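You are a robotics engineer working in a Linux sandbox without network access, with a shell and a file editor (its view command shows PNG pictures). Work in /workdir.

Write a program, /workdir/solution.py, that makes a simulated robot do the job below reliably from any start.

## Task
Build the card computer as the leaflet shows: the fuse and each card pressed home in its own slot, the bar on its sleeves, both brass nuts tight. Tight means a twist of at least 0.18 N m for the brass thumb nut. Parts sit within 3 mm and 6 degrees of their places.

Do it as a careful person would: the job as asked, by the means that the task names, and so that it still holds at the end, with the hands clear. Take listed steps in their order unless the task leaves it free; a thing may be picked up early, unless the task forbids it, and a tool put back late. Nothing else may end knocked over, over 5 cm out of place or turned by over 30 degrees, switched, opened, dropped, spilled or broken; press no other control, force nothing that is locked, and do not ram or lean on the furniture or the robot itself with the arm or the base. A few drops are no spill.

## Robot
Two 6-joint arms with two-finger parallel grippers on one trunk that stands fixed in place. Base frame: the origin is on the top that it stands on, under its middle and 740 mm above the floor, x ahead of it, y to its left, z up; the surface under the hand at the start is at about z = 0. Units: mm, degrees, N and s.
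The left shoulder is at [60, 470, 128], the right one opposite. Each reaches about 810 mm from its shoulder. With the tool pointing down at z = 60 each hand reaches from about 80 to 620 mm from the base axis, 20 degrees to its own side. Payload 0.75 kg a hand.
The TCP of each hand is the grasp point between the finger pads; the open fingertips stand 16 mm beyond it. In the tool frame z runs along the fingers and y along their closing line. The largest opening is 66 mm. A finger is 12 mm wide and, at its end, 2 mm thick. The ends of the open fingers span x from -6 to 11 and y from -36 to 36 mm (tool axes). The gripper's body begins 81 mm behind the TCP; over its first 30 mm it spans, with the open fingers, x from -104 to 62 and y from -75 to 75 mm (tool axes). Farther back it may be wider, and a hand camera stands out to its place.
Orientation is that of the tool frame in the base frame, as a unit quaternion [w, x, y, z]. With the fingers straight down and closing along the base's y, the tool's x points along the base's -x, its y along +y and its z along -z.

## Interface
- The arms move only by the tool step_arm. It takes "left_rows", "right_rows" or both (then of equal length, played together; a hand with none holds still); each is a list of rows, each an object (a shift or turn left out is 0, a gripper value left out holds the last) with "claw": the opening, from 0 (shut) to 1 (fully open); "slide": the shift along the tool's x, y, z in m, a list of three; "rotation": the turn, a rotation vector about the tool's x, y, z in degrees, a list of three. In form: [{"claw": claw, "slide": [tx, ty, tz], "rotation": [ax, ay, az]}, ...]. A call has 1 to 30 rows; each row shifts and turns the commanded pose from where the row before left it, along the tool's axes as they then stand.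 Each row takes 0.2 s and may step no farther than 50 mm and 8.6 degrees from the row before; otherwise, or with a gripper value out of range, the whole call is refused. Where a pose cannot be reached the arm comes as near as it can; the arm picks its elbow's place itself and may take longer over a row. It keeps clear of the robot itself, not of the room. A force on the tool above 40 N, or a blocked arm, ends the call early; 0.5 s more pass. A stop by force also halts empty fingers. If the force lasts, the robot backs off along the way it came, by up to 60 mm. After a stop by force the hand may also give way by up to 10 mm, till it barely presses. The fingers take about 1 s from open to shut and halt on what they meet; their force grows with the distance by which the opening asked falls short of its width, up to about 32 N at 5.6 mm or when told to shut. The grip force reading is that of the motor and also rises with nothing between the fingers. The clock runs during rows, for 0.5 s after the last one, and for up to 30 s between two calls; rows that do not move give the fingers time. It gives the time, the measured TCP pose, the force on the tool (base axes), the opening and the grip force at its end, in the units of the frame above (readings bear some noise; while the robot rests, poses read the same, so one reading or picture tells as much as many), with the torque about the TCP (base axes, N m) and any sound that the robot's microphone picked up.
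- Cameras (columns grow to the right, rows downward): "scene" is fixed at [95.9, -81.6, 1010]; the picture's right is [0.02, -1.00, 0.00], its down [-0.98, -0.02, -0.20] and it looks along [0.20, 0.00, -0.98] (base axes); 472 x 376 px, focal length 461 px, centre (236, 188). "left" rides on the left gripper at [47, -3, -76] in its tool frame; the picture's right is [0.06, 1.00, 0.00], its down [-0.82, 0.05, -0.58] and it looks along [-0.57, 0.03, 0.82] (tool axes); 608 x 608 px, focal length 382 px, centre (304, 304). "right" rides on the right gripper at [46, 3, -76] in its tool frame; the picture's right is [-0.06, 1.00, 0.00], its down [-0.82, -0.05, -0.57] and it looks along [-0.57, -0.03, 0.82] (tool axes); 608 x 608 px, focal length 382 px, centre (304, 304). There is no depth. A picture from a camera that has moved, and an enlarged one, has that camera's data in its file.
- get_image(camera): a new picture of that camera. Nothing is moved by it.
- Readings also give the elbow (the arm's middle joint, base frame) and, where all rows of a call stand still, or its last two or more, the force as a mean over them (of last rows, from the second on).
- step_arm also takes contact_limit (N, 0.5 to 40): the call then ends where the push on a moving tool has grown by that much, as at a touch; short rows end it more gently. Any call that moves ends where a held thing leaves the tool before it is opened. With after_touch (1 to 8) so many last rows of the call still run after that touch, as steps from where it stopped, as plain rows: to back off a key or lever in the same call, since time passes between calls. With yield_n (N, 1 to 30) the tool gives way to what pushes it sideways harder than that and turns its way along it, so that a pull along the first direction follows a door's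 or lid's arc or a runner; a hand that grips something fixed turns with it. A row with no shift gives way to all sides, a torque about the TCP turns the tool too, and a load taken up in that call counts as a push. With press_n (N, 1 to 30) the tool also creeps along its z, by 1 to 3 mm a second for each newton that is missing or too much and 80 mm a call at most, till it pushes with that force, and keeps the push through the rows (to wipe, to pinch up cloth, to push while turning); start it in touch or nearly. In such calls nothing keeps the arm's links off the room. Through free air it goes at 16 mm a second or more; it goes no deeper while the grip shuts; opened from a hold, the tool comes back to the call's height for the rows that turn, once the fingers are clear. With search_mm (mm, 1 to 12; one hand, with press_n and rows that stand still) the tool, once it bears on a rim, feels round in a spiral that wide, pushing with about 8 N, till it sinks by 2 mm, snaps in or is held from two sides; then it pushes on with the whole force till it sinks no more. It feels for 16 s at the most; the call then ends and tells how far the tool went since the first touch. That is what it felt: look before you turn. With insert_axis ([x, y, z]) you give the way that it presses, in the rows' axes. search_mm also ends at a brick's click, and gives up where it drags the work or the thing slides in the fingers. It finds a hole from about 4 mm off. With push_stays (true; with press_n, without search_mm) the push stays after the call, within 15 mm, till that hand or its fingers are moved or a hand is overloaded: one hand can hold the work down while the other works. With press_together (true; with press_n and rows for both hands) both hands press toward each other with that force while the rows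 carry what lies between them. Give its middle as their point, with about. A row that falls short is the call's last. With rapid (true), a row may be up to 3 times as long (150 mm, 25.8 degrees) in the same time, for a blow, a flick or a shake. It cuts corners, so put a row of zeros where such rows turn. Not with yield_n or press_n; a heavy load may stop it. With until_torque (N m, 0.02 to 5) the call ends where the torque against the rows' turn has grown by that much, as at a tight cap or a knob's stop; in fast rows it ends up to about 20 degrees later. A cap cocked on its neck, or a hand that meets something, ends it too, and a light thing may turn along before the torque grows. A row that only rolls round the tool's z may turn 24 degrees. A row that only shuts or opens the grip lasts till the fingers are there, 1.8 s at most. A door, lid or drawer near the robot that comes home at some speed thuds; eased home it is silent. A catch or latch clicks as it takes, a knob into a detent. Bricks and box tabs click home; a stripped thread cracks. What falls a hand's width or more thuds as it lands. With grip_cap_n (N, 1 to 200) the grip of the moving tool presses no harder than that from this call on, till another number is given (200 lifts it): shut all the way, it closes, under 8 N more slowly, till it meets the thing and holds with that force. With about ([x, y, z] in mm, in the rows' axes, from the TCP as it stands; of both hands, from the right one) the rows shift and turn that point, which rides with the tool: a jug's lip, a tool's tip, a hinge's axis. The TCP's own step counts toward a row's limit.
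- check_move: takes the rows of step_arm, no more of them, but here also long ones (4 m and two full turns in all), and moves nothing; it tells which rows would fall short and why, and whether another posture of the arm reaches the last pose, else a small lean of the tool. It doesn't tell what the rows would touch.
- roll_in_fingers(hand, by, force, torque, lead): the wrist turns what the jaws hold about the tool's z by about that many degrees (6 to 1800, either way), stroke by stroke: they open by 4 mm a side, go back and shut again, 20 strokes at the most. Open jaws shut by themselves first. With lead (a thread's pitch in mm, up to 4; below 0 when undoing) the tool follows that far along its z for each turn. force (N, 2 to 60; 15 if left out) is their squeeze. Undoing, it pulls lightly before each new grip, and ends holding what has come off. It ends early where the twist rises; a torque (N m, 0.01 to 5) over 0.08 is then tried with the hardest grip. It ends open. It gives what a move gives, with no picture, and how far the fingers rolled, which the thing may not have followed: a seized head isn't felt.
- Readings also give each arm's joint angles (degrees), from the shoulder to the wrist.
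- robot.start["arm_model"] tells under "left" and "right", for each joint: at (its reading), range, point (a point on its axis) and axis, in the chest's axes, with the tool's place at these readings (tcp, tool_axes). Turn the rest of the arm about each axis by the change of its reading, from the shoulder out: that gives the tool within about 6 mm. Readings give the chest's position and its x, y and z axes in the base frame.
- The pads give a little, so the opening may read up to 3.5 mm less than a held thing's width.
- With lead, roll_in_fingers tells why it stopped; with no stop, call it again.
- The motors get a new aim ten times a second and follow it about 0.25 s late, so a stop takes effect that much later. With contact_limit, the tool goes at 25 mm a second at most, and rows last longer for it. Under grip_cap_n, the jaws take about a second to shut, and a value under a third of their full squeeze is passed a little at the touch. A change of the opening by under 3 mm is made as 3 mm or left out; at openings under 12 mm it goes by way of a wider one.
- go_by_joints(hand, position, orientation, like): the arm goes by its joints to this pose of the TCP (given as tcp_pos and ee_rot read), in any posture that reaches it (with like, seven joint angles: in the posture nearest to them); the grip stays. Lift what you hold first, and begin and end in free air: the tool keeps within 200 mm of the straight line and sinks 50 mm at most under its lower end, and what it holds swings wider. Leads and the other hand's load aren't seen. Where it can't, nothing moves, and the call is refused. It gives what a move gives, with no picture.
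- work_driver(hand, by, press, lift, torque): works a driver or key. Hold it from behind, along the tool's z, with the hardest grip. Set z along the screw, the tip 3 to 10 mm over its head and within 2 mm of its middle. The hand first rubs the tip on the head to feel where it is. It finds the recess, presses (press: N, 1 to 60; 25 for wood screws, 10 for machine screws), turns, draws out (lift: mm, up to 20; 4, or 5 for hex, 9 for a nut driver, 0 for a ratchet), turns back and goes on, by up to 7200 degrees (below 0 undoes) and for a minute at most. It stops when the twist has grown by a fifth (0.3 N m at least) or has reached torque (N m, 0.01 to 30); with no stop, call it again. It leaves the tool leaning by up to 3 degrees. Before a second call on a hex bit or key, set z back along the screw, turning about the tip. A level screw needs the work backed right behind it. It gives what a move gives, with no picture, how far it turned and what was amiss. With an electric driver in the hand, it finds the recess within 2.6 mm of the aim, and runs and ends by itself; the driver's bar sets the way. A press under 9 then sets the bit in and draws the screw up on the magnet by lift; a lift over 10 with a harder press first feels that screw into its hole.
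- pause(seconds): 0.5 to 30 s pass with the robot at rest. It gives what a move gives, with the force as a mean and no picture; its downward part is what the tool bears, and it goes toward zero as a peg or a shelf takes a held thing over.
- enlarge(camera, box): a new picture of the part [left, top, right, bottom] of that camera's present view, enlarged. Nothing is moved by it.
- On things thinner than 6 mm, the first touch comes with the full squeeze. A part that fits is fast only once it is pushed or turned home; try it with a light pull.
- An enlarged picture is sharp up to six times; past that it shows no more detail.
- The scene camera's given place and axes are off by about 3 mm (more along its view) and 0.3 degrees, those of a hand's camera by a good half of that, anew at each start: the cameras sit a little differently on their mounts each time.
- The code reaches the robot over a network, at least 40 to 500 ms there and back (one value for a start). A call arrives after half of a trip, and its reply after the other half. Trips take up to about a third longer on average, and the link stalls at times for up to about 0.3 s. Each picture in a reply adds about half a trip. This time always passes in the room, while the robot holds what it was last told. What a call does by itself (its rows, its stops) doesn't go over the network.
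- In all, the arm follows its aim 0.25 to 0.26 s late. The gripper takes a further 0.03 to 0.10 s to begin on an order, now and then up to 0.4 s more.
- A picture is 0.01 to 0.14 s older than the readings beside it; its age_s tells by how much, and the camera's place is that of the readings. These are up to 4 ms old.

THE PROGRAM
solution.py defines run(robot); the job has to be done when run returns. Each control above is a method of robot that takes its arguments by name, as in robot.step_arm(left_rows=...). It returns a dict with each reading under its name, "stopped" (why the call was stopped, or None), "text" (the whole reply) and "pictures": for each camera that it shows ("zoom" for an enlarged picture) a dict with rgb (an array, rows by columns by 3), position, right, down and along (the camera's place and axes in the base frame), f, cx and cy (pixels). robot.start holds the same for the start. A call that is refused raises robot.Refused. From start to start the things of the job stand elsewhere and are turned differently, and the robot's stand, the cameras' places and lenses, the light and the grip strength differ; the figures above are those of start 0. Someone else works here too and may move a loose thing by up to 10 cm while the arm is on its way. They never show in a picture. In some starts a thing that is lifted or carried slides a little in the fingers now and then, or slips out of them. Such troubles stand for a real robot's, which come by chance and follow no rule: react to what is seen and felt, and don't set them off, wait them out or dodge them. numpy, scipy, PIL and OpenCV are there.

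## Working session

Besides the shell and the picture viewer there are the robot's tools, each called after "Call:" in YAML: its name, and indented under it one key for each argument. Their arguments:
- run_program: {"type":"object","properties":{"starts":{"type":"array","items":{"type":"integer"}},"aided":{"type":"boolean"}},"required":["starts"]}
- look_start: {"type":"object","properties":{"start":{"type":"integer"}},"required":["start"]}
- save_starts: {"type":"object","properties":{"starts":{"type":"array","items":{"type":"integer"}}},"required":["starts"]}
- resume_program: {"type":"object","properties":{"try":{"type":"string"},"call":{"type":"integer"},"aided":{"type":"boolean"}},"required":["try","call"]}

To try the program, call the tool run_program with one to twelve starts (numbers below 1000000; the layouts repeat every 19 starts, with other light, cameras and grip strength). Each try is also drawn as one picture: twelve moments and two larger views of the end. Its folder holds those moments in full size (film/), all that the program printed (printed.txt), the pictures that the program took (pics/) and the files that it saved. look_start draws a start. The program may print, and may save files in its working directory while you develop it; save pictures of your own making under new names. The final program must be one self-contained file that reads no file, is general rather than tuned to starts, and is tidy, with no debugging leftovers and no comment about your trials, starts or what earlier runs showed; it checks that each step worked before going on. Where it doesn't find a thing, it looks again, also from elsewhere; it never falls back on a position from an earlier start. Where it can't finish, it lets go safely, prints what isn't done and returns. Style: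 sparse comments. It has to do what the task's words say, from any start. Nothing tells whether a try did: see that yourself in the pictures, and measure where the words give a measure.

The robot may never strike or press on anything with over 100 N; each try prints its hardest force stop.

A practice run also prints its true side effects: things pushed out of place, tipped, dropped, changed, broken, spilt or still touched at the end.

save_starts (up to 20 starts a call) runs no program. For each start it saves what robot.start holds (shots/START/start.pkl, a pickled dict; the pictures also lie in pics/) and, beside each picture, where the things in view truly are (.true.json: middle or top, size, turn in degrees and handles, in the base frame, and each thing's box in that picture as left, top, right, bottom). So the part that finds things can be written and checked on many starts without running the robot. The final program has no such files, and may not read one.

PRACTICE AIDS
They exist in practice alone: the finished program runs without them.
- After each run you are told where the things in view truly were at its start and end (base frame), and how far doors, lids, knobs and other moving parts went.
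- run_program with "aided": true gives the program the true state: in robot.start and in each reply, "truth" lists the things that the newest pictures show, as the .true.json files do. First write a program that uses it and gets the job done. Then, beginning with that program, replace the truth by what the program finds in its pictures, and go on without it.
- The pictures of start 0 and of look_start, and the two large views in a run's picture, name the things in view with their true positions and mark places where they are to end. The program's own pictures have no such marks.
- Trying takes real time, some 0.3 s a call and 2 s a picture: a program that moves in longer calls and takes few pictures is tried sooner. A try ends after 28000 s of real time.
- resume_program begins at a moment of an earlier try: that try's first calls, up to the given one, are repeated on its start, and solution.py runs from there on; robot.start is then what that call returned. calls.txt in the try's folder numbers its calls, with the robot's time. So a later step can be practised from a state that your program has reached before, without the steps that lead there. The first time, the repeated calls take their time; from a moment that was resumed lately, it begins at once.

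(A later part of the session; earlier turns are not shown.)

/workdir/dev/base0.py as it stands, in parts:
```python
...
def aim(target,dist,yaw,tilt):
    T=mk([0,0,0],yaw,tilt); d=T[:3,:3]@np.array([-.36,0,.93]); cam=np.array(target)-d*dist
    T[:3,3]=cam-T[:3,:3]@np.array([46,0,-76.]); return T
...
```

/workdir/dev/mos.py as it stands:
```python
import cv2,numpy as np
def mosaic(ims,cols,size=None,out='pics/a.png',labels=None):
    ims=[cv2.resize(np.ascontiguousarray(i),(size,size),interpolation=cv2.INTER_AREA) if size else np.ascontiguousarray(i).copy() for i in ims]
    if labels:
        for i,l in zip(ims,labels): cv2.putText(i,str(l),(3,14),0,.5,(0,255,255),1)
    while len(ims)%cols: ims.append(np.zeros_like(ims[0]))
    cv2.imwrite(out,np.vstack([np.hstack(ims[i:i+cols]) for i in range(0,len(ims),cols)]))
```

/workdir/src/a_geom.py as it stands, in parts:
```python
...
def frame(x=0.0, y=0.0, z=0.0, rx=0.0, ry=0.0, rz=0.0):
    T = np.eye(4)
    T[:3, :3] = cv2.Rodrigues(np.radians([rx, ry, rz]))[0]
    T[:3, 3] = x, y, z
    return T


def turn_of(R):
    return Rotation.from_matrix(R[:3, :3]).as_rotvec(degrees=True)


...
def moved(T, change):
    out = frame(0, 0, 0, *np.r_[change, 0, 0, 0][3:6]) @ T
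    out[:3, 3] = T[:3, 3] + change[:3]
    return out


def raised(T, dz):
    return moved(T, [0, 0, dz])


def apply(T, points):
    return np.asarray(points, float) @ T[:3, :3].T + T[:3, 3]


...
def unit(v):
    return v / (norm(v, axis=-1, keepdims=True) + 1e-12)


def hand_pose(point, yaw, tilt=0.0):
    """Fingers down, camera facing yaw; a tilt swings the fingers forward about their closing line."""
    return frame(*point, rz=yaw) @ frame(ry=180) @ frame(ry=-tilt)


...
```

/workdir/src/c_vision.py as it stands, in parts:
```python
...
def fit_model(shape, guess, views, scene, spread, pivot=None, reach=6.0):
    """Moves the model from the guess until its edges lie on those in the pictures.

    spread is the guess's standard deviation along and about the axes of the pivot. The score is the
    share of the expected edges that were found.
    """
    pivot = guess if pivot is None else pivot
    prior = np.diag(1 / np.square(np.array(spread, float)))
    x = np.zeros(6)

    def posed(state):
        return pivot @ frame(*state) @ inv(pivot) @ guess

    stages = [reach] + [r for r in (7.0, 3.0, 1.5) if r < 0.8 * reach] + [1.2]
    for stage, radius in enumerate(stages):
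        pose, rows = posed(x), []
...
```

```bash
cd /workdir
python3 - <<'EOF'
import re
s=open('src/c_vision.py').read()
s=s.replace('''    spread is the guess's standard deviation along and about the axes of the pivot. The score is the
    share of the expected edges that were found.''','''    spread is the guess's standard deviation along and about the axes of the pivot, or its covariance.
    The score is the share of the expected edges that were found.''')
s=s.replace("prior = np.diag(1 / np.square(np.array(spread, float)))","prior = inv(spread if np.ndim(spread) == 2 else np.diag(np.square(np.array(spread, float))))")
open('src/c_vision.py','w').write(s)
EOF
cat > src/d_arm.py <<'EOF'

# ---------------------------------------------------------------- the arms

class Link:
    """The connection to the robot, with its latest readings."""

    def __init__(self, robot):
        self.robot = robot
        self.state = dict(robot.start)

    def call(self, control, **arguments):
        reply = getattr(self.robot, control)(**arguments)
        self.state.update(reply)
        return reply


def camera_pose(picture):
    T = frame(*picture["position"])
    T[:3, :3] = Rotation.from_matrix(np.array([picture[k] for k in ("right", "down", "along")]).T).as_matrix()
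    return T


def rows_between(poses):
    steps = [inv(a) @ b for a, b in zip(poses, poses[1:])]
    return [{"slide": (s[:3, 3] / 1000).tolist(), "rotation": turn_of(s).tolist()} for s in steps]


def line(start, end, step, turn=6.0):
    change = gap(start, end)
    count = int(max(1, np.ceil(norm(change[:3]) / step), np.ceil(norm(change[3:]) / turn)))
    return [moved(start, change * (i + 1) / count) for i in range(count)]


class Arm:
    """One arm. Its readings are corrected by a Kalman filter over joint offsets, sag, base and camera mount."""

    PRIOR = np.r_[1, 1, 1, 2.5, 2.5, 3, 2, 2.5, 4, 4, 5, 5, 4, 0.5, 0.5, 0.5, 0.7, 0.7, 0.7, 0.2, 0.2, 0.2]
    SCATTER = np.diag(np.square([0.3, 0.3, 0.3, 0.07, 0.07, 0.07]))

    def __init__(self, link, side):
        self.link, self.side = link, side
        model = link.state["arm_model"][side]
        used = [i for i, axis in enumerate(model["axis"]) if norm(axis) > 0.5]
        self.used = used
        chest = frame(*link.state["chest position"])
        chest[:3, :3] = Rotation.from_matrix(np.array(link.state["chest axes"]).T).as_matrix()
        self.zero = np.array(model["at"])[used]
        self.limits = np.array(model["range"])[used]
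        self.pivots = apply(chest, np.array(model["point"])[used])
        self.axes = unit(np.array(model["axis"])[used]) @ chest[:3, :3].T
        tool = frame(*model["tcp"])
        tool[:3, :3] = Rotation.from_matrix(np.array(model["tool_axes"]).T).as_matrix()
        self.home = chest @ tool
        self.mount = inv(self.home) @ camera_pose(link.state["pictures"][side])
        self.true_mount = self.mount.copy()
        self.world = np.eye(4)
        self.errors = np.zeros(len(self.PRIOR))
        self.doubt = np.diag(np.square(self.PRIOR))
        self.aim = self.reading()

    def value(self, name):
        return self.link.state[f"{self.side}_{name}"]

    def joints(self):
        return np.array(self.value("joint angles"))[self.used]

    def width(self):
        return self.value("gripper_width")

    def reading(self):
        T = frame(*self.value("tcp_pos"))
        T[:3, :3] = Rotation.from_quat(np.roll(self.value("ee_rot"), -1)).as_matrix()
        return T

    def chain(self, q):
        """Tool pose, and the point and direction of each joint, in the robot's base frame."""
        T, points, axes = np.eye(4), [], []
        for point, axis, angle in zip(self.pivots, self.axes, q - self.zero):
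            points.append(T[:3, :3] @ point + T[:3, 3])
            axes.append(T[:3, :3] @ axis)
            joint = frame(0, 0, 0, *(axis * angle))
            joint[:3, 3] = point - joint[:3, :3] @ point
            T = T @ joint
        return T @ self.home, np.array(points), np.array(axes)

    def jacobian(self, q):
        T, points, axes = self.chain(q)
        return T, np.c_[np.radians(np.cross(axes, T[:3, 3] - points)), axes].T

    def solve(self, reading, seed, margin=3.0):
        """Joint angles for a pose as read, on the seed's branch; None when out of reach."""
        q, scale = np.array(seed, float), np.array([1, 1, 1, 4, 4, 4.0])
        for _ in range(40):
            T, J = self.jacobian(q)
            miss = gap(T, reading) * scale
            if norm(miss) < 0.05:
                return q
            J = J * scale[:, None]
            dq = np.linalg.solve(J.T @ J + 0.01 * np.eye(6), J.T @ miss)
            q = np.clip(q + dq * min(1, 25 / np.abs(dq).max()), self.limits[:, 0] + margin, self.limits[:, 1] - margin)
        return None

    def corrected(self, q, reading, errors=None):
        """Where the tool truly is for a reading."""
        errors = self.errors if errors is None else errors
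        T, points, axes = self.chain(q)
        masses = [(points[1] + points[2]) / 2, (points[2] + points[4]) / 2, 0.6 * points[4] + 0.4 * T[:3, 3]]
        load = [sum(np.cross(m - points[j], -UP) @ axes[j] for m in masses[first:]) for j, first in ((1, 0), (2, 1), (3, 2), (4, 2))]
        bent = self.chain(q + errors[:6] + np.r_[0, errors[6:10] * load / 1200, 0])[0]
        base = frame(*self.pivots[0])
        return self.world @ base @ frame(*errors[10:16]) @ inv(base) @ bent @ inv(T) @ reading @ frame(*errors[16:])

    def tool(self):
        return self.corrected(self.joints(), self.reading())

    def reading_for(self, target, seed=None):
        """The reading and joint angles that put the tool at the target."""
        q = self.joints() if seed is None else seed
        reading = inv(self.world) @ target
        for _ in range(3):
            solved = self.solve(reading, q)
            if solved is not None:
                q = solved
            T = self.chain(q)[0]
            reading = T @ inv(self.corrected(q, T)) @ target
        return reading, solved

    def uncertainty(self, q, reading):
        """Sensitivity of the tool's pose (in its own axes) to the errors, and its covariance."""
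        back = inv(self.corrected(q, reading))
        trials = self.errors + 0.01 * np.eye(len(self.errors))
        H = np.array([gap(np.eye(4), back @ self.corrected(q, reading, e)) / 0.01 for e in trials]).T
        return H, H @ self.doubt @ H.T + self.SCATTER

    def learn(self, H, covariance, change, information):
        gain = self.doubt @ H.T @ inv(covariance)
        self.errors = self.errors + gain @ change
        self.doubt = self.doubt - gain @ (covariance - inv(inv(covariance) + information)) @ gain.T

    def play(self, poses, rest=1, **options):
        """Commands a list of poses (as read). Returns why it stopped early, if it did."""
        rows = rows_between([self.aim] + poses) + [{}] * rest
        for first in range(0, len(rows), 30):
            stopped = self.link.call("step_arm", **{f"{self.side}_rows": rows[first:first + 30]}, **options)["stopped"]
            if stopped:
                self.aim = self.reading()
                return stopped
        self.aim = poses[-1] if poses else self.aim
        return None

EOF
cat > dev/build.sh <<'EOF'
#!/bin/bash
# build.sh [extra files] : concatenates src/*.py (minus z_*) and extras into solution.py
cd /workdir; cat src/*.py "$@" > solution.py; python3 -m py_compile solution.py
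EOF
chmod +x dev/build.sh
cat > dev/e4.py <<'EOF'
import pickle
np.set_printoptions(precision=2,suppress=True,linewidth=170)
def run(robot):
    link=Link(robot); a=Arm(link,'right'); f=open('out.txt','w')
    def P(*x): print(*x,file=f,flush=True)
    def st(tag): P(tag,link.state['time'],gap(a.aim,a.reading()),np.array(a.value('wrist_force')))
    for T in (hand_pose([250,-200,200],90,30),hand_pose([150,-300,150],-30,0),hand_pose([400,-150,200],45,10),hand_pose([250,-200,250],0,0)):
        a.play(line(a.aim,T,30)); st('line')
    for T in (hand_pose([250,-200,200],90,30),hand_pose([250,-200,250],0,0)):
        q=Rotation.from_matrix(T[:3,:3]).as_quat()
        r=link.call('go_by_joints',hand='right',position=T[:3,3].tolist(),orientation=np.roll(q,1).tolist()); a.aim=T; st('joints')
    for T in (hand_pose([180,-150,150],70,0),hand_pose([400,-150,180],45,0),hand_pose([300,-150,140],90,30),hand_pose([330,100,140],90,25)):
        a.play(line(a.aim,raised(T,20),30)); st('arrive')
        q=a.solve(T,a.joints()); J=a.jacobian(q)[1]; down=np.linalg.solve(J,[0,0,-1,0,0,0]); P(q,down)
        back=-np.where(down<0,-1,1)*np.maximum(abs(down)*12,[.6,1,1.2,1.5,1.5,1.5]); d=J@back; P('back',d)
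        cmd=T
        for i in range(4):
            a.play([moved(cmd,d)]*2+[moved(cmd,d*k) for k in (.7,.45,.25,.1,0)]); e=gap(T,a.reading()); P('  it',e,gap(a.aim,a.reading())); cmd=moved(cmd,-e)
        link.call('pause',seconds=2); P('  wait',gap(T,a.reading()))
        for i in range(4):
            a.play([raised(a.aim,-1.5),raised(a.aim,-3)]); P('  down',gap(T,a.reading()),np.array(a.value('wrist_force')))
        a.play(line(a.aim,raised(a.aim,60),30))
    a.play(line(a.aim,hand_pose([130,-280,200],60,0),30)); link.call('step_arm',right_rows=[{'claw':0}])
    for lim in (2,4,8):
        a.play(line(a.aim,hand_pose([130,-280,45],60,0),20)); st('above'); z0=a.aim
        s=a.play(line(a.aim,raised(a.aim,-45),3),contact_limit=lim); P(s,a.reading()[:3,3],a.value('wrist_force'),link.state['time']); P([l for l in link.state['text'].split('\n') if not l.startswith(('left','right_','chest'))])
        for i in range(3): a.play([raised(a.aim,-2)]); st(' more')
        s=a.play([a.aim]*8,press_n=15); st('press'); P(s,[l for l in link.state['text'].split('\n') if not l.startswith(('left','right_','chest'))])
        a.play([]); st('after')
        for i in range(4): a.play([raised(a.aim,4)]); st(' up')
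EOF
dev/build.sh dev/e4.py
```

```text
(no output)
```

Call:
run_program:
  starts: [1]

```text
start 1: the program ran to its end; ended at 160 s after 85 calls; force stops 2, the hardest at 50 N; side effects: none; picture: runs/008_start1/film.png
truly, at the start (base frame, mm): holding bar middle [282.0, -267.0, 18.0], turned -89.0 degrees; spacer sleeve middle [382.0, 119.0, 46.0], turned 74.0 degrees; spacer sleeve middle [369.0, 74.0, 46.0], turned 74.0 degrees; processor card middle [231.0, 17.0, 44.0], turned -92.0 degrees; memory card middle [135.0, 20.0, 44.0], turned -92.0 degrees; program card middle [295.0, 14.0, 44.0], turned -92.0 degrees; video card middle [167.0, 19.0, 44.0], turned -92.0 degrees; sound card middle [263.0, 15.0, 44.0], turned -92.0 degrees; serial card middle [199.0, 18.0, 44.0], turned -92.0 degrees; green blade fuse middle [444.0, -149.0, 4.0], turned -174.0 degrees; brass thumb nut middle [420.0, -356.0, 7.0], turned 129.0 degrees; brass thumb nut middle [236.0, -366.0, 7.0], turned 38.0 degrees; black thumb nut middle [285.0, 321.0, 79.0], turned -90.0 degrees; red scrap tray middle [355.0, 432.0, 14.0], turned -90.0 degrees; pink bar rest middle [282.0, -267.0, 7.0], turned -89.0 degrees; burnt regulator module middle [240.0, 412.0, 29.0], turned -90.0 degrees
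truly, at the end (base frame, mm): holding bar middle [282.0, -267.0, 18.0], turned -89.0 degrees; spacer sleeve middle [382.0, 119.0, 46.0], turned 74.0 degrees; spacer sleeve middle [369.0, 74.0, 46.0], turned 74.0 degrees; processor card middle [231.0, 17.0, 44.0], turned -92.0 degrees; memory card middle [135.0, 20.0, 44.0], turned -92.0 degrees; program card middle [295.0, 14.0, 44.0], turned -92.0 degrees; video card middle [167.0, 19.0, 44.0], turned -92.0 degrees; sound card middle [263.0, 15.0, 44.0], turned -92.0 degrees; serial card middle [199.0, 18.0, 44.0], turned -92.0 degrees; green blade fuse middle [444.0, -149.0, 4.0], turned -174.0 degrees; brass thumb nut middle [420.0, -356.0, 7.0], turned 129.0 degrees; brass thumb nut middle [236.0, -366.0, 7.0], turned 38.0 degrees; pink bar rest middle [282.0, -267.0, 7.0], turned -89.0 degrees; black thumb nut middle [285.0, 321.0, 79.0], turned -90.0 degrees; red scrap tray middle [355.0, 432.0, 14.0], turned -90.0 degrees; burnt regulator module middle [240.0, 412.0, 29.0], turned -90.0 degrees
```

```bash
cd /workdir; cat $(ls -d runs/* | tail -1)/out.txt
```

```text
line 4.1 [ 1.4   0.3  -1.8  -0.51  0.04 -0.16] [3.5 2.9 1.4]
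line 9.2 [ 1.4   2.1  -0.5   0.04 -0.72  0.34] [1.5 3.5 0.6]
line 12.8 [-2.   -0.2   1.4  -0.24 -0.41 -0.05] [-4.3 -3.6 -1.9]
line 15.4 [ 4.2   3.   -5.4  -0.69 -0.34  0.23] [3.  4.6 1.2]
joints 17.7 [ 0.    0.8  -8.   -1.34  1.34  0.02] [2.6 3.7 1.3]
joints 20.1 [-0.3  -1.7  -4.4  -0.46  0.46 -0.11] [-2.3 -4.  -2.7]
arrive 23.4 [-0.6  -1.3  -0.4  -0.07  0.09 -0.52] [0.9 0.2 3.7]
[ 69.44  -1.29 106.63   0.    74.72  -0.61] [-0.    0.05  0.14 -0.   -0.19 -0.  ]
back [-8.13  2.88 14.41  0.89  1.21 -1.3 ]
  it [-2.6  -0.2  -0.9  -0.26  0.38  0.05] [-2.6  -0.2  -0.9  -0.26  0.38  0.05]
  it [ 0.5  -0.2  -1.   -0.09 -0.07  0.05] [-2.1  -0.4  -1.9  -0.36  0.31  0.1 ]
  it [-0.2   0.2  -1.   -0.07  0.09 -0.52] [-2.3  -0.2  -2.9  -0.42  0.41 -0.42]
  it [ 0.9   0.4   0.1  -0.09 -0.07  0.21] [-1.4   0.2  -2.8  -0.52  0.34 -0.21]
  wait [ 0.9   0.   -0.4  -0.09 -0.07  0.05]
  down [ 1.   -0.1  -2.6  -0.03 -0.16  0.05] [-0.5  0.7  2. ]
  down [ 1.8  -0.2  -5.2   0.29 -0.22  0.05] [1.  1.1 2.8]
  down [ 2.    0.1  -6.7   0.2  -0.28  0.05] [0.9 0.4 1.9]
  down [  1.6   -0.5  -10.5    0.2   -0.28   0.05] [0.1 0.7 3.8]
arrive 44.6 [-2.   -1.3  -8.5  -0.77  0.67  0.28] [-6.  -5.  -3.2]
[43.27 21.92 68.88  0.   89.26 -1.77] [-0.    0.    0.19 -0.   -0.19 -0.  ]
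back [-7.57  6.77 19.85  1.75  0.33 -0.92]
  it [-1.6   0.6  -4.9  -0.26  0.64 -0.33] [-1.6   0.6  -4.9  -0.26  0.64 -0.33]
  it [ 0.9   0.7   0.   -0.26  0.02  0.28] [-0.7   1.3  -4.9  -0.52  0.65 -0.05]
  it [-0.9  -0.6  -6.1  -0.33  0.49  0.18] [ -1.6    0.7  -11.    -0.84   1.14   0.13]
  it [ 1.1   0.1  -3.6  -0.04  0.11 -0.08] [ -0.5    0.8  -14.6   -0.88   1.25   0.05]
  wait [ 1.1  -0.2  -3.7  -0.04  0.11 -0.23]
  down [ 1.   -0.3  -6.6  -0.04  0.11 -0.23] [4.4 3.3 1.8]
  down [ 0.7  -0.6  -9.4  -0.04  0.11 -0.23] [3.6 3.7 1. ]
  down [  1.1   -0.3  -11.3    0.04  -0.11  -0.23] [3.  4.1 1.9]
  down [  1.2   -0.5  -13.5   -0.     0.    -0.23] [-2.1 -2.1 -1.8]
arrive 66.0 [  0.5    0.2  -13.8   -1.59   1.28  -0.08] [3.8 3.5 0. ]
[ 42.54  -1.91 114.78  28.87  49.64 -63.05] [-0.    0.07  0.12  0.08 -0.17 -0.12]
back [-2.71  1.38 12.05 -0.3  -0.4   0.79]
  it [-1.4  -0.3  -3.9  -0.34  0.25  0.32] [-1.4  -0.3  -3.9  -0.34  0.25  0.32]
  it [ 0.6   0.2  -2.1  -0.41  0.1  -0.06] [-0.8  -0.1  -6.   -0.75  0.35  0.26]
  it [-0.4  -0.3  -1.2   0.18  0.33  0.01] [-1.2  -0.4  -7.2  -0.57  0.68  0.27]
  it [ 1.    1.3   1.4  -0.08 -0.28  0.09] [-0.2   0.9  -5.8  -0.66  0.41  0.36]
  wait [ 0.9   0.9   0.9  -0.08 -0.23 -0.06]
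  down [ 1.    0.9   0.   -0.   -0.31 -0.08] [1.6 1.9 2.5]
  down [ 0.1  -0.1  -3.    0.08 -0.23 -0.06] [1.2 0.4 1.6]
  down [ 1.   -0.1  -4.2   0.33 -0.49 -0.05] [-0.1  0.   2.4]
  down [ 1.   -0.4  -6.8   0.33 -0.49 -0.05] [0.2 0.6 2.6]
arrive 87.6 [  2.    -2.5  -10.6   -0.84   0.37  -0.17] [ -6.3 -10.6  -2.7]
[ 60.93  45.98  38.74  12.35  73.53 -30.35] [-0.   -0.04  0.26  0.01 -0.22 -0.05]
back [-2.07  0.9   4.99 -1.13 -0.51 -0.34]
  it [  0.3   -0.6  -17.7   -1.57   0.59  -0.04] [  0.3   -0.6  -17.7   -1.57   0.59  -0.04]
  it [ -0.9    0.3  -13.6   -1.33   0.51  -0.05] [ -0.6   -0.3  -31.3   -2.9    1.1   -0.09]
  it [ 0.8   0.4  -1.9  -0.09  0.22  0.13] [  0.2    0.1  -33.2   -2.99   1.31   0.05]
  it [-0.5   0.3   0.6  -0.09 -0.22 -0.13] [ -0.3    0.4  -32.6   -3.08   1.11  -0.1 ]
  wait [-0.2   0.    1.1  -0.01 -0.14 -0.11]
  down [-0.3  -0.4  -3.6  -0.01 -0.14 -0.11] [ 6.  12.   1.6]
  down [-0.4  -1.1  -6.3  -0.01 -0.14 -0.11] [ 6.2 12.   0.8]
  down [-0.1  -1.   -9.6  -0.01 -0.26 -0.31] [ 6.8 12.2  1.1]
  down [-0.4  -0.6  -9.8   0.16 -0.28 -0.23] [ 1.9  3.3 -1.7]
above 115.0 [ 0.1  -1.4  -3.1   0.06 -0.1  -0.1 ] [-1.6  0.8  3.2]
stopped in row 11 (right hand): the force on the tool changed by as much as was asked; the commanded pose now lies on the row's line, as far along as the tool got [ 130.1 -280.7   16.1] [-0.2, -0.3, 3.8] 117.9
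['time: 117.9', "right joints allow a turn about the tool's z of: [160.0, -180.0]", "stopped in row 11 (right hand): the force on the tool changed by as much as was asked; the commanded pose now lies on the row's line, as far along as the tool got"]
 more 119.0 [0.1 0.  2.  0.  0.  0. ] [-1.5 -1.6 10.9]
 more 120.2 [0.1 0.  3.9 0.  0.  0. ] [-2.2 -6.4 26.3]
 more 121.5 [0. 0. 0. 0. 0. 0.] [-0.4  0.4 -0.7]
press 123.1 [0. 0. 0. 0. 0. 0.] [-0.6 -0.7  6.7]
stopped in row 4 (right hand): the force on the tool passed its limit at 50 N (the readings are from after the stop); the commanded pose is now the measured one ['time: 123.1', "right joints allow a turn about the tool's z of: [160.0, -180.0]", 'stops so far: 2, the hardest at 50 N', 'stopped in row 4 (right hand): the force on the tool passed its limit at 50 N (the readings are from after the stop); the commanded pose is now the measured one']
after 124.0 [-0.1  -0.3   0.   -0.16  0.04 -0.  ] [ 0.7  0.4 -1.9]
 up 125.1 [-1.4  -3.2  -3.2  -1.    0.35 -0.  ] [-0.4  0.  -3.9]
 up 126.2 [-1.5  -3.6  -2.4  -1.    0.35 -0.  ] [-0.7  0.9 -5.4]
 up 127.3 [-1.2  -3.4  -2.5  -1.    0.35 -0.  ] [-1.2  0.7 -4.7]
 up 128.5 [-1.2  -3.2  -2.7  -1.    0.35 -0.  ] [ 0.2  0.6 -4.6]
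above 129.6 [-1.5  -3.6  -2.8  -0.63  0.17 -0.1 ] [ 1.  -0.6 -4.4]
stopped in row 13 (right hand): the force on the tool changed by as much as was asked; the commanded pose now lies on the row's line, as far along as the tool got [ 130.8 -277.9   16. ] [-0.8, 1.9, 5.6] 132.9
['time: 132.9', "right joints allow a turn about the tool's z of: [160.0, -180.0]", 'stops so far: 2, the hardest at 50 N', "stopped in row 13 (right hand): the force on the tool changed by as much as was asked; the commanded pose now lies on the row's line, as far along as the tool got"]
 more 134.0 [0. 0. 2. 0. 0. 0.] [2.2 1.7 2.2]
 more 135.2 [0. 0. 4. 0. 0. 0.] [-0.2 -3.6 10.4]
 more 136.3 [0. 0. 6. 0. 0. 0.] [-3.  -6.2 24.4]
press 138.9 [0. 0. 6. 0. 0. 0.] [-3.2 -6.5 25.2]
None ['time: 138.9', "right joints allow a turn about the tool's z of: [160.0, -180.0]", 'stops so far: 2, the hardest at 50 N']
after 139.8 [0.  0.  5.9 0.  0.  0. ] [-3.8 -8.1 26.9]
 up 141.0 [-0.2  -1.1   2.3  -0.16  0.04 -0.06] [-0.7 -0.6 -0.8]
 up 142.1 [-1.3  -3.5  -2.   -1.05  0.45 -0.  ] [ 0.9  0.7 -3.8]
 up 143.2 [-1.7  -5.   -3.1  -1.47  0.48 -0.  ] [-0.3  0.6 -3.6]
 up 144.4 [-2.1  -6.   -3.3  -1.31  0.44 -0.  ] [ 0.5 -0.9 -4.3]
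above 145.5 [-1.8  -5.2  -3.8  -1.32  0.69  0.  ] [-0.4  0.4 -5.4]
stopped in row 13 (right hand): the force on the tool changed by as much as was asked; the commanded pose now lies on the row's line, as far along as the tool got [ 129.8 -280.    16. ] [0.1, 2.3, 5.2] 148.9
['time: 148.9', "right joints allow a turn about the tool's z of: [160.0, -180.0]", 'stops so far: 2, the hardest at 50 N', "stopped in row 13 (right hand): the force on the tool changed by as much as was asked; the commanded pose now lies on the row's line, as far along as the tool got"]
 more 150.0 [0.  0.  2.1 0.  0.  0. ] [-0.6 -2.6  5.2]
 more 151.2 [0. 0. 4. 0. 0. 0.] [-0.8 -1.5 16.3]
 more 152.3 [0. 0. 6. 0. 0. 0.] [-2.4 -6.3 32.3]
press 154.8 [0. 0. 6. 0. 0. 0.] [-1.3 -3.9 17.7]
None ['time: 154.8', "right joints allow a turn about the tool's z of: [160.0, -180.0]", 'stops so far: 2, the hardest at 50 N']
after 155.8 [0. 0. 6. 0. 0. 0.] [-0.3 -2.4 14.4]
 up 156.9 [-0.6  -1.8   2.   -0.68  0.27  0.  ] [ 0.2  0.6 -1.2]
 up 158.1 [-1.9  -5.2  -1.4  -1.47  0.48  0.  ] [ 0.1  0.6 -4.7]
 up 159.2 [-1.9  -5.3  -2.4  -1.47  0.48  0.  ] [-0.7  1.1 -5.1]
 up 160.3 [-1.7  -4.6  -1.   -1.47  0.48  0.  ] [ 1.  -0.2 -4.6]
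```

```bash
cd /workdir; cat > dev/e5.py <<'EOF'
import pickle
np.set_printoptions(precision=1,suppress=True,linewidth=170)
def run(robot):
    link=Link(robot); a=Arm(link,'right'); f=open('out.txt','w')
    def P(*x): print(*x,file=f,flush=True)
    t0=[0]
    def st(tag):
        q=a.solve(a.aim,a.joints()); P(tag,round(link.state['time']-t0[0],1),round(a.aim[2,3],1),gap(a.aim,a.reading())[:3],a.joints()-q,np.array(a.value('wrist_force')),[l for l in link.state['text'].split('\n') if not l.startswith(('left','right','chest','time'))] or ''); t0[0]=link.state['time']
    T=hand_pose([330,100,160],90,25)
    a.play(line(a.aim,T,30)); st('line')
    for i in range(7): a.play([raised(a.aim,-4)]); st('dn')
    for i in range(9): a.play([raised(a.aim,4)]); st('up')
    for i in range(3): a.play([a.aim]); st('still')
    for i in range(5): a.play([raised(a.aim,-4)]); st('dn')
    c=a.aim
    for i in range(3): a.play([raised(c,h) for h in (20,20,14,9,5,2,0)]); st('bounce')
    for i in range(3): a.play([raised(c,h) for h in (5,5,3,2,1,0)]); st('small bounce')
    for i in range(3): a.play([raised(c,h) for h in (-20,-20,-14,-9,-5,-2,0)]); st('dip')
    for i in range(3): a.play([raised(c,h) for h in (20,-16,13,-10,8,-6,4,-2,0)]); st('dither')
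    a.play(line(a.aim,raised(c,100),30)); st('far up')
    a.play(line(a.aim,c,30)); st('far down')
EOF
dev/build.sh dev/e5.py
```

```text
(no output)
```

Call:
run_program:
  starts: [1]

```text
start 1: the program crashed; ended at 61 s after 38 calls; force stops 0; side effects: none; picture: runs/009_start1/film.png
truly, at the start (base frame, mm): holding bar middle [282.0, -267.0, 18.0], turned -89.0 degrees; spacer sleeve middle [382.0, 119.0, 46.0], turned 74.0 degrees; spacer sleeve middle [369.0, 74.0, 46.0], turned 74.0 degrees; processor card middle [231.0, 17.0, 44.0], turned -92.0 degrees; memory card middle [135.0, 20.0, 44.0], turned -92.0 degrees; program card middle [295.0, 14.0, 44.0], turned -92.0 degrees; video card middle [167.0, 19.0, 44.0], turned -92.0 degrees; sound card middle [263.0, 15.0, 44.0], turned -92.0 degrees; serial card middle [199.0, 18.0, 44.0], turned -92.0 degrees; green blade fuse middle [444.0, -149.0, 4.0], turned -174.0 degrees; brass thumb nut middle [420.0, -356.0, 7.0], turned 129.0 degrees; brass thumb nut middle [236.0, -366.0, 7.0], turned 38.0 degrees; black thumb nut middle [285.0, 321.0, 79.0], turned -90.0 degrees; red scrap tray middle [355.0, 432.0, 14.0], turned -90.0 degrees; pink bar rest middle [282.0, -267.0, 7.0], turned -89.0 degrees; burnt regulator module middle [240.0, 412.0, 29.0], turned -90.0 degrees
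truly, at the end (base frame, mm): holding bar middle [282.0, -267.0, 18.0], turned -89.0 degrees; spacer sleeve middle [382.0, 119.0, 46.0], turned 74.0 degrees; spacer sleeve middle [369.0, 74.0, 46.0], turned 74.0 degrees; processor card middle [231.0, 17.0, 44.0], turned -92.0 degrees; memory card middle [135.0, 20.0, 44.0], turned -92.0 degrees; video card middle [167.0, 19.0, 44.0], turned -92.0 degrees; sound card middle [263.0, 15.0, 44.0], turned -92.0 degrees; serial card middle [199.0, 18.0, 44.0], turned -92.0 degrees; green blade fuse middle [444.0, -149.0, 4.0], turned -174.0 degrees; brass thumb nut middle [420.0, -356.0, 7.0], turned 129.0 degrees; brass thumb nut middle [236.0, -366.0, 7.0], turned 38.0 degrees; black thumb nut middle [285.0, 205.0, 79.0], turned -90.0 degrees; pink peg holder middle [368.0, 70.0, 13.0], turned -106.0 degrees; power supply cover middle [285.0, 263.0, 53.0], turned -90.0 degrees; pink card holder middle [216.0, 17.0, 18.0], turned -92.0 degrees; power supply chassis middle [285.0, 263.0, 42.0], turned -90.0 degrees
Traceback (most recent call last):
  File "solution.py", line 483, in run
    a.play(line(a.aim,raised(c,100),30)); st('far up')
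                                          ~~^^^^^^^^^^
  File "solution.py", line 471, in st
    q=a.solve(a.aim,a.joints()); P(tag,round(link.state['time']-t0[0],1),round(a.aim[2,3],1),gap(a.aim,a.reading())[:3],a.joints()-q,np.array(a.value('wrist_force')),[l for l in link.state['text'].split('\n') if not l.startswith(('left','right','chest','time'))] or ''); t0[0]=link.state['time']
                                                                                                                        ~~~~~~~~~~^~
TypeError: unsupported operand type(s) for -: 'float' and 'NoneType'
```

```bash
cd /workdir; cat $(ls -d runs/* | tail -1)/out.txt
```

```text
line 4.1 160.0 [ 2.5 -0.9  0.4] [-0.1  0.5 -1.  -0.5  0.8  0.2] [ 0.1 -0.4  0.6] 
dn 1.1 156.0 [ 2.1 -0.7 -7.7] [-0.   0.6  0.1 -0.5  0.   0.2] [3.2 6.2 2.1] 
dn 1.1 152.0 [ 2.3 -0.3 -9.4] [-0.   0.9 -0.  -0.6 -0.1  0.2] [4.4 7.1 2.7] 
dn 1.2 148.0 [ 2.3 -0.4 -9.6] [-0.   1.1 -0.3 -0.6  0.2  0.3] [4.3 7.1 3. ] 
dn 1.1 144.0 [  2.2  -0.6 -11.8] [-0.   1.2 -0.3 -0.7  0.1  0.3] [5.6 7.6 2.1] 
dn 1.1 140.0 [  2.   -0.7 -12.6] [-0.   1.3 -0.3 -0.7  0.3  0.3] [2.3 4.6 1.5] 
dn 1.2 136.0 [  2.3  -0.3 -10.6] [ 0.1  1.4 -0.8 -0.7  0.4  0.3] [4.3 8.  1.7] 
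dn 1.2 132.0 [  1.6  -0.6 -13.9] [ 0.1  1.4 -0.2 -0.8  0.2  0.3] [6.3 9.3 1.9] 
up 1.1 136.0 [  1.5  -0.8 -15.9] [ 0.1  1.4  0.2 -0.7 -0.2  0.1] [-1.8 -4.4 -3.3] 
up 1.1 140.0 [  1.8  -0.3 -13. ] [ 0.1  1.2 -0.  -0.6 -0.   0. ] [-1.4 -2.9 -2.7] 
up 1.2 144.0 [  1.5   0.3 -11.5] [ 0.1  1.1 -0.1 -0.6 -0.1 -0.1] [ 1.3  0.5 -0.2] 
up 1.1 148.0 [  1.   -0.2 -11.6] [ 0.1  1.   0.3 -0.5 -0.1  0. ] [-3.2 -4.7 -3.1] 
up 1.1 152.0 [ 1.1  0.4 -8.2] [ 0.1  0.7 -0.  -0.5 -0.2 -0.1] [-1.5 -2.4 -0.4] 
up 1.2 156.0 [ 0.9  0.  -6.6] [ 0.1  0.5  0.1 -0.4 -0.1  0. ] [-4.  -8.1 -3.1] 
up 1.1 160.0 [ 1.   0.  -5.2] [ 0.1  0.3  0.3 -0.5 -0.2 -0. ] [-4.  -7.7 -3.2] 
up 1.1 164.0 [1.2 0.7 0.4] [ 0.1  0.4 -0.8 -0.4  0.2  0. ] [-5.8 -9.4 -3.2] 
up 1.1 168.0 [1.4 0.6 0.7] [ 0.1  0.4 -0.9 -0.5  0.3  0.1] [ -5.1 -10.   -3. ] 
still 1.2 168.0 [1.3 0.7 0.7] [ 0.1  0.4 -0.9 -0.5  0.3  0.1] [-4.7 -9.5 -2.6] 
still 1.1 168.0 [1.3 0.8 0.8] [ 0.1  0.4 -1.  -0.5  0.4  0.1] [-4.9 -8.5 -2.8] 
still 1.2 168.0 [1.3 0.9 0.8] [ 0.1  0.4 -1.  -0.5  0.4  0.1] [-4.2 -7.5 -1.7] 
dn 1.1 164.0 [ 0.9  0.5 -3.5] [ 0.1  0.7 -0.9 -0.5  0.5  0.2] [2.5 5.2 3. ] 
dn 1.1 160.0 [  1.2   0.  -11.4] [ 0.1  0.9  0.1 -0.6 -0.1  0.2] [3.3 6.6 2.3] 
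dn 1.1 156.0 [  1.3   0.4 -12.1] [ 0.1  1.2 -0.2 -0.6  0.1  0.2] [4.  8.4 2.3] 
dn 1.2 152.0 [  1.5   0.4 -12.2] [ 0.1  1.4 -0.6 -0.7  0.3  0.3] [4.5 7.2 1.3] 
dn 1.1 148.0 [  1.7   0.5 -12.9] [ 0.1  1.6 -0.7 -0.7  0.4  0.3] [5.1 8.8 2.5] 
bounce 2.3 148.0 [  1.5   0.1 -14.8] [ 0.1  1.6 -0.3 -0.6  0.2  0.2] [6.  8.2 2.4] 
bounce 2.4 148.0 [ 1.8  1.1 -9.8] [ 0.1  1.6 -1.3 -0.7  0.7  0.3] [4.5 7.  2.4] 
bounce 2.3 148.0 [  1.4   0.5 -13.2] [ 0.1  1.6 -0.6 -0.7  0.4  0.3] [4.5 9.3 2.5] 
small bounce 2.2 148.0 [ 1.4  0.9 -8.6] [ 0.1  1.6 -1.5 -0.7  0.9  0.3] [2.5 2.5 1.3] 
small bounce 2.1 148.0 [ 1.7  1.  -9.5] [ 0.1  1.6 -1.2 -0.7  0.7  0.4] [4.8 7.7 1.9] 
small bounce 2.2 148.0 [  1.2   0.6 -11.7] [ 0.1  1.5 -0.8 -0.6  0.5  0.3] [4.  8.3 2.3] 
dip 2.3 148.0 [  0.7   0.3 -14.6] [ 0.1  1.5 -0.1 -0.5 -0.   0. ] [-3.  -4.8 -3.3] 
dip 2.3 148.0 [  0.6   0.7 -14. ] [ 0.1  1.4 -0.2 -0.5 -0.   0. ] [ 0.  -0.7 -0.8] 
dip 2.4 148.0 [  1.    0.8 -12.6] [ 0.1  1.4 -0.3 -0.5  0.1  0.1] [-0.9 -1.6 -2.1] 
dither 2.7 148.0 [  1.    0.5 -12.1] [ 0.2  1.4 -0.4 -0.6  0.3  0.1] [1.8 3.7 0.6] 
dither 2.7 148.0 [  1.    0.4 -10.7] [ 0.1  1.4 -0.7 -0.6  0.5  0.1] [-2.4 -5.5 -2.4] 
dither 2.7 148.0 [  1.2   0.6 -10.4] [ 0.1  1.3 -0.6 -0.6  0.3  0.1] [2.6 4.2 1. ] 
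```

```bash
cd /workdir && ls -la . src dev runs && cat dev/build.sh
```

```text
.:
total 64
drwxr-xr-x  9 agent agent  4096 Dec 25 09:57 .
drwxr-xr-x 22 root  root   4096 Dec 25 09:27 ..
drwxr-xr-x  2 agent agent  4096 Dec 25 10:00 __pycache__
drwxr-xr-x  2 agent agent  4096 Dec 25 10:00 dev
drwxr-xr-x  2 agent agent  4096 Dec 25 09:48 pics
drwxr-xr-x 11 agent agent  4096 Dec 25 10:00 runs
drwxr-xr-x 40 agent agent  4096 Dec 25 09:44 shots
-rw-r--r--  1 agent agent 22223 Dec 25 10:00 solution.py
drwxr-xr-x  2 agent agent  4096 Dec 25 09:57 src
drwxr-xr-x  3 agent agent  4096 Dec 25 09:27 start0

dev:
total 400
drwxr-xr-x 2 agent agent  4096 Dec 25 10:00 .
drwxr-xr-x 9 agent agent  4096 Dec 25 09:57 ..
-rw-r--r-- 1 agent agent  1319 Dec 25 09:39 b2.py
-rw-r--r-- 1 agent agent  2537 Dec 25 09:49 base0.py
-rw-r--r-- 1 agent agent  2734 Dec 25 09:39 board1.pkl
-rw-r--r-- 1 agent agent  2734 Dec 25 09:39 board2.pkl
-rw-r--r-- 1 agent agent  2261 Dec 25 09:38 board_fit.py
-rw-r--r-- 1 agent agent  1312 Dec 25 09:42 boards.pkl
-rwxr-xr-x 1 agent agent   181 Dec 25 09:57 build.sh
-rw-r--r-- 1 agent agent 82111 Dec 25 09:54 cal15.pkl
-rw-r--r-- 1 agent agent 82111 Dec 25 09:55 cal4.pkl
-rw-r--r-- 1 agent agent 82111 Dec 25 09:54 cal7.pkl
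-rw-r--r-- 1 agent agent  2003 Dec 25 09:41 coarse.py
-rw-r--r-- 1 agent agent   930 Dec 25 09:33 e1.py
-rw-r--r-- 1 agent agent  1653 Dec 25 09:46 e2.py
-rw-r--r-- 1 agent agent  1070 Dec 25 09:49 e3.py
-rw-r--r-- 1 agent agent  2375 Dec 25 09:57 e4.py
-rw-r--r-- 1 agent agent  1309 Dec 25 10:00 e5.py
-rw-r--r-- 1 agent agent  5296 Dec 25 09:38 fit.py
-rw-r--r-- 1 agent agent 55492 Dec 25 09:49 layouts.pkl
-rw-r--r-- 1 agent agent  1550 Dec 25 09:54 lib.py
-rw-r--r-- 1 agent agent   477 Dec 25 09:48 mos.py
-rw-r--r-- 1 agent agent  1912 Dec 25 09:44 reach.py
-rw-r--r-- 1 agent agent  1312 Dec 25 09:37 sfm.py
-rw-r--r-- 1 agent agent   936 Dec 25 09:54 t1.py
-rw-r--r-- 1 agent agent  3234 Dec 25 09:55 t2.py

runs:
total 44
drwxr-xr-x 11 agent agent 4096 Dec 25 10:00 .
drwxr-xr-x  9 agent agent 4096 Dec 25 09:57 ..
drwxr-xr-x  3 agent agent 4096 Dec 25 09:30 002_start1
drwxr-xr-x  4 agent agent 4096 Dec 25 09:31 003_start1
drwxr-xr-x  4 agent agent 4096 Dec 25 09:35 004_start1
drwxr-xr-x  4 agent agent 4096 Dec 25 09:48 006_start1
drwxr-xr-x  4 agent agent 4096 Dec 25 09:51 007_start15
drwxr-xr-x  4 agent agent 4096 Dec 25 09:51 007_start4
drwxr-xr-x  4 agent agent 4096 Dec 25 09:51 007_start7
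drwxr-xr-x  4 agent agent 4096 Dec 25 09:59 008_start1
drwxr-xr-x  4 agent agent 4096 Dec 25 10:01 009_start1

src:
total 36
drwxr-xr-x 2 agent agent 4096 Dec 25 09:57 .
drwxr-xr-x 9 agent agent 4096 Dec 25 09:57 ..
-rw-r--r-- 1 agent agent 4364 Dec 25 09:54 a_geom.py
-rw-r--r-- 1 agent agent 2364 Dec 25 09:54 b_parts.py
-rw-r--r-- 1 agent agent 7641 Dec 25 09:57 c_vision.py
-rw-r--r-- 1 agent agent 6545 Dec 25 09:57 d_arm.py
#!/bin/bash
# build.sh [extra files] : concatenates src/*.py (minus z_*) and extras into solution.py
cd /workdir; cat src/*.py "$@" > solution.py; python3 -m py_compile solution.py
```

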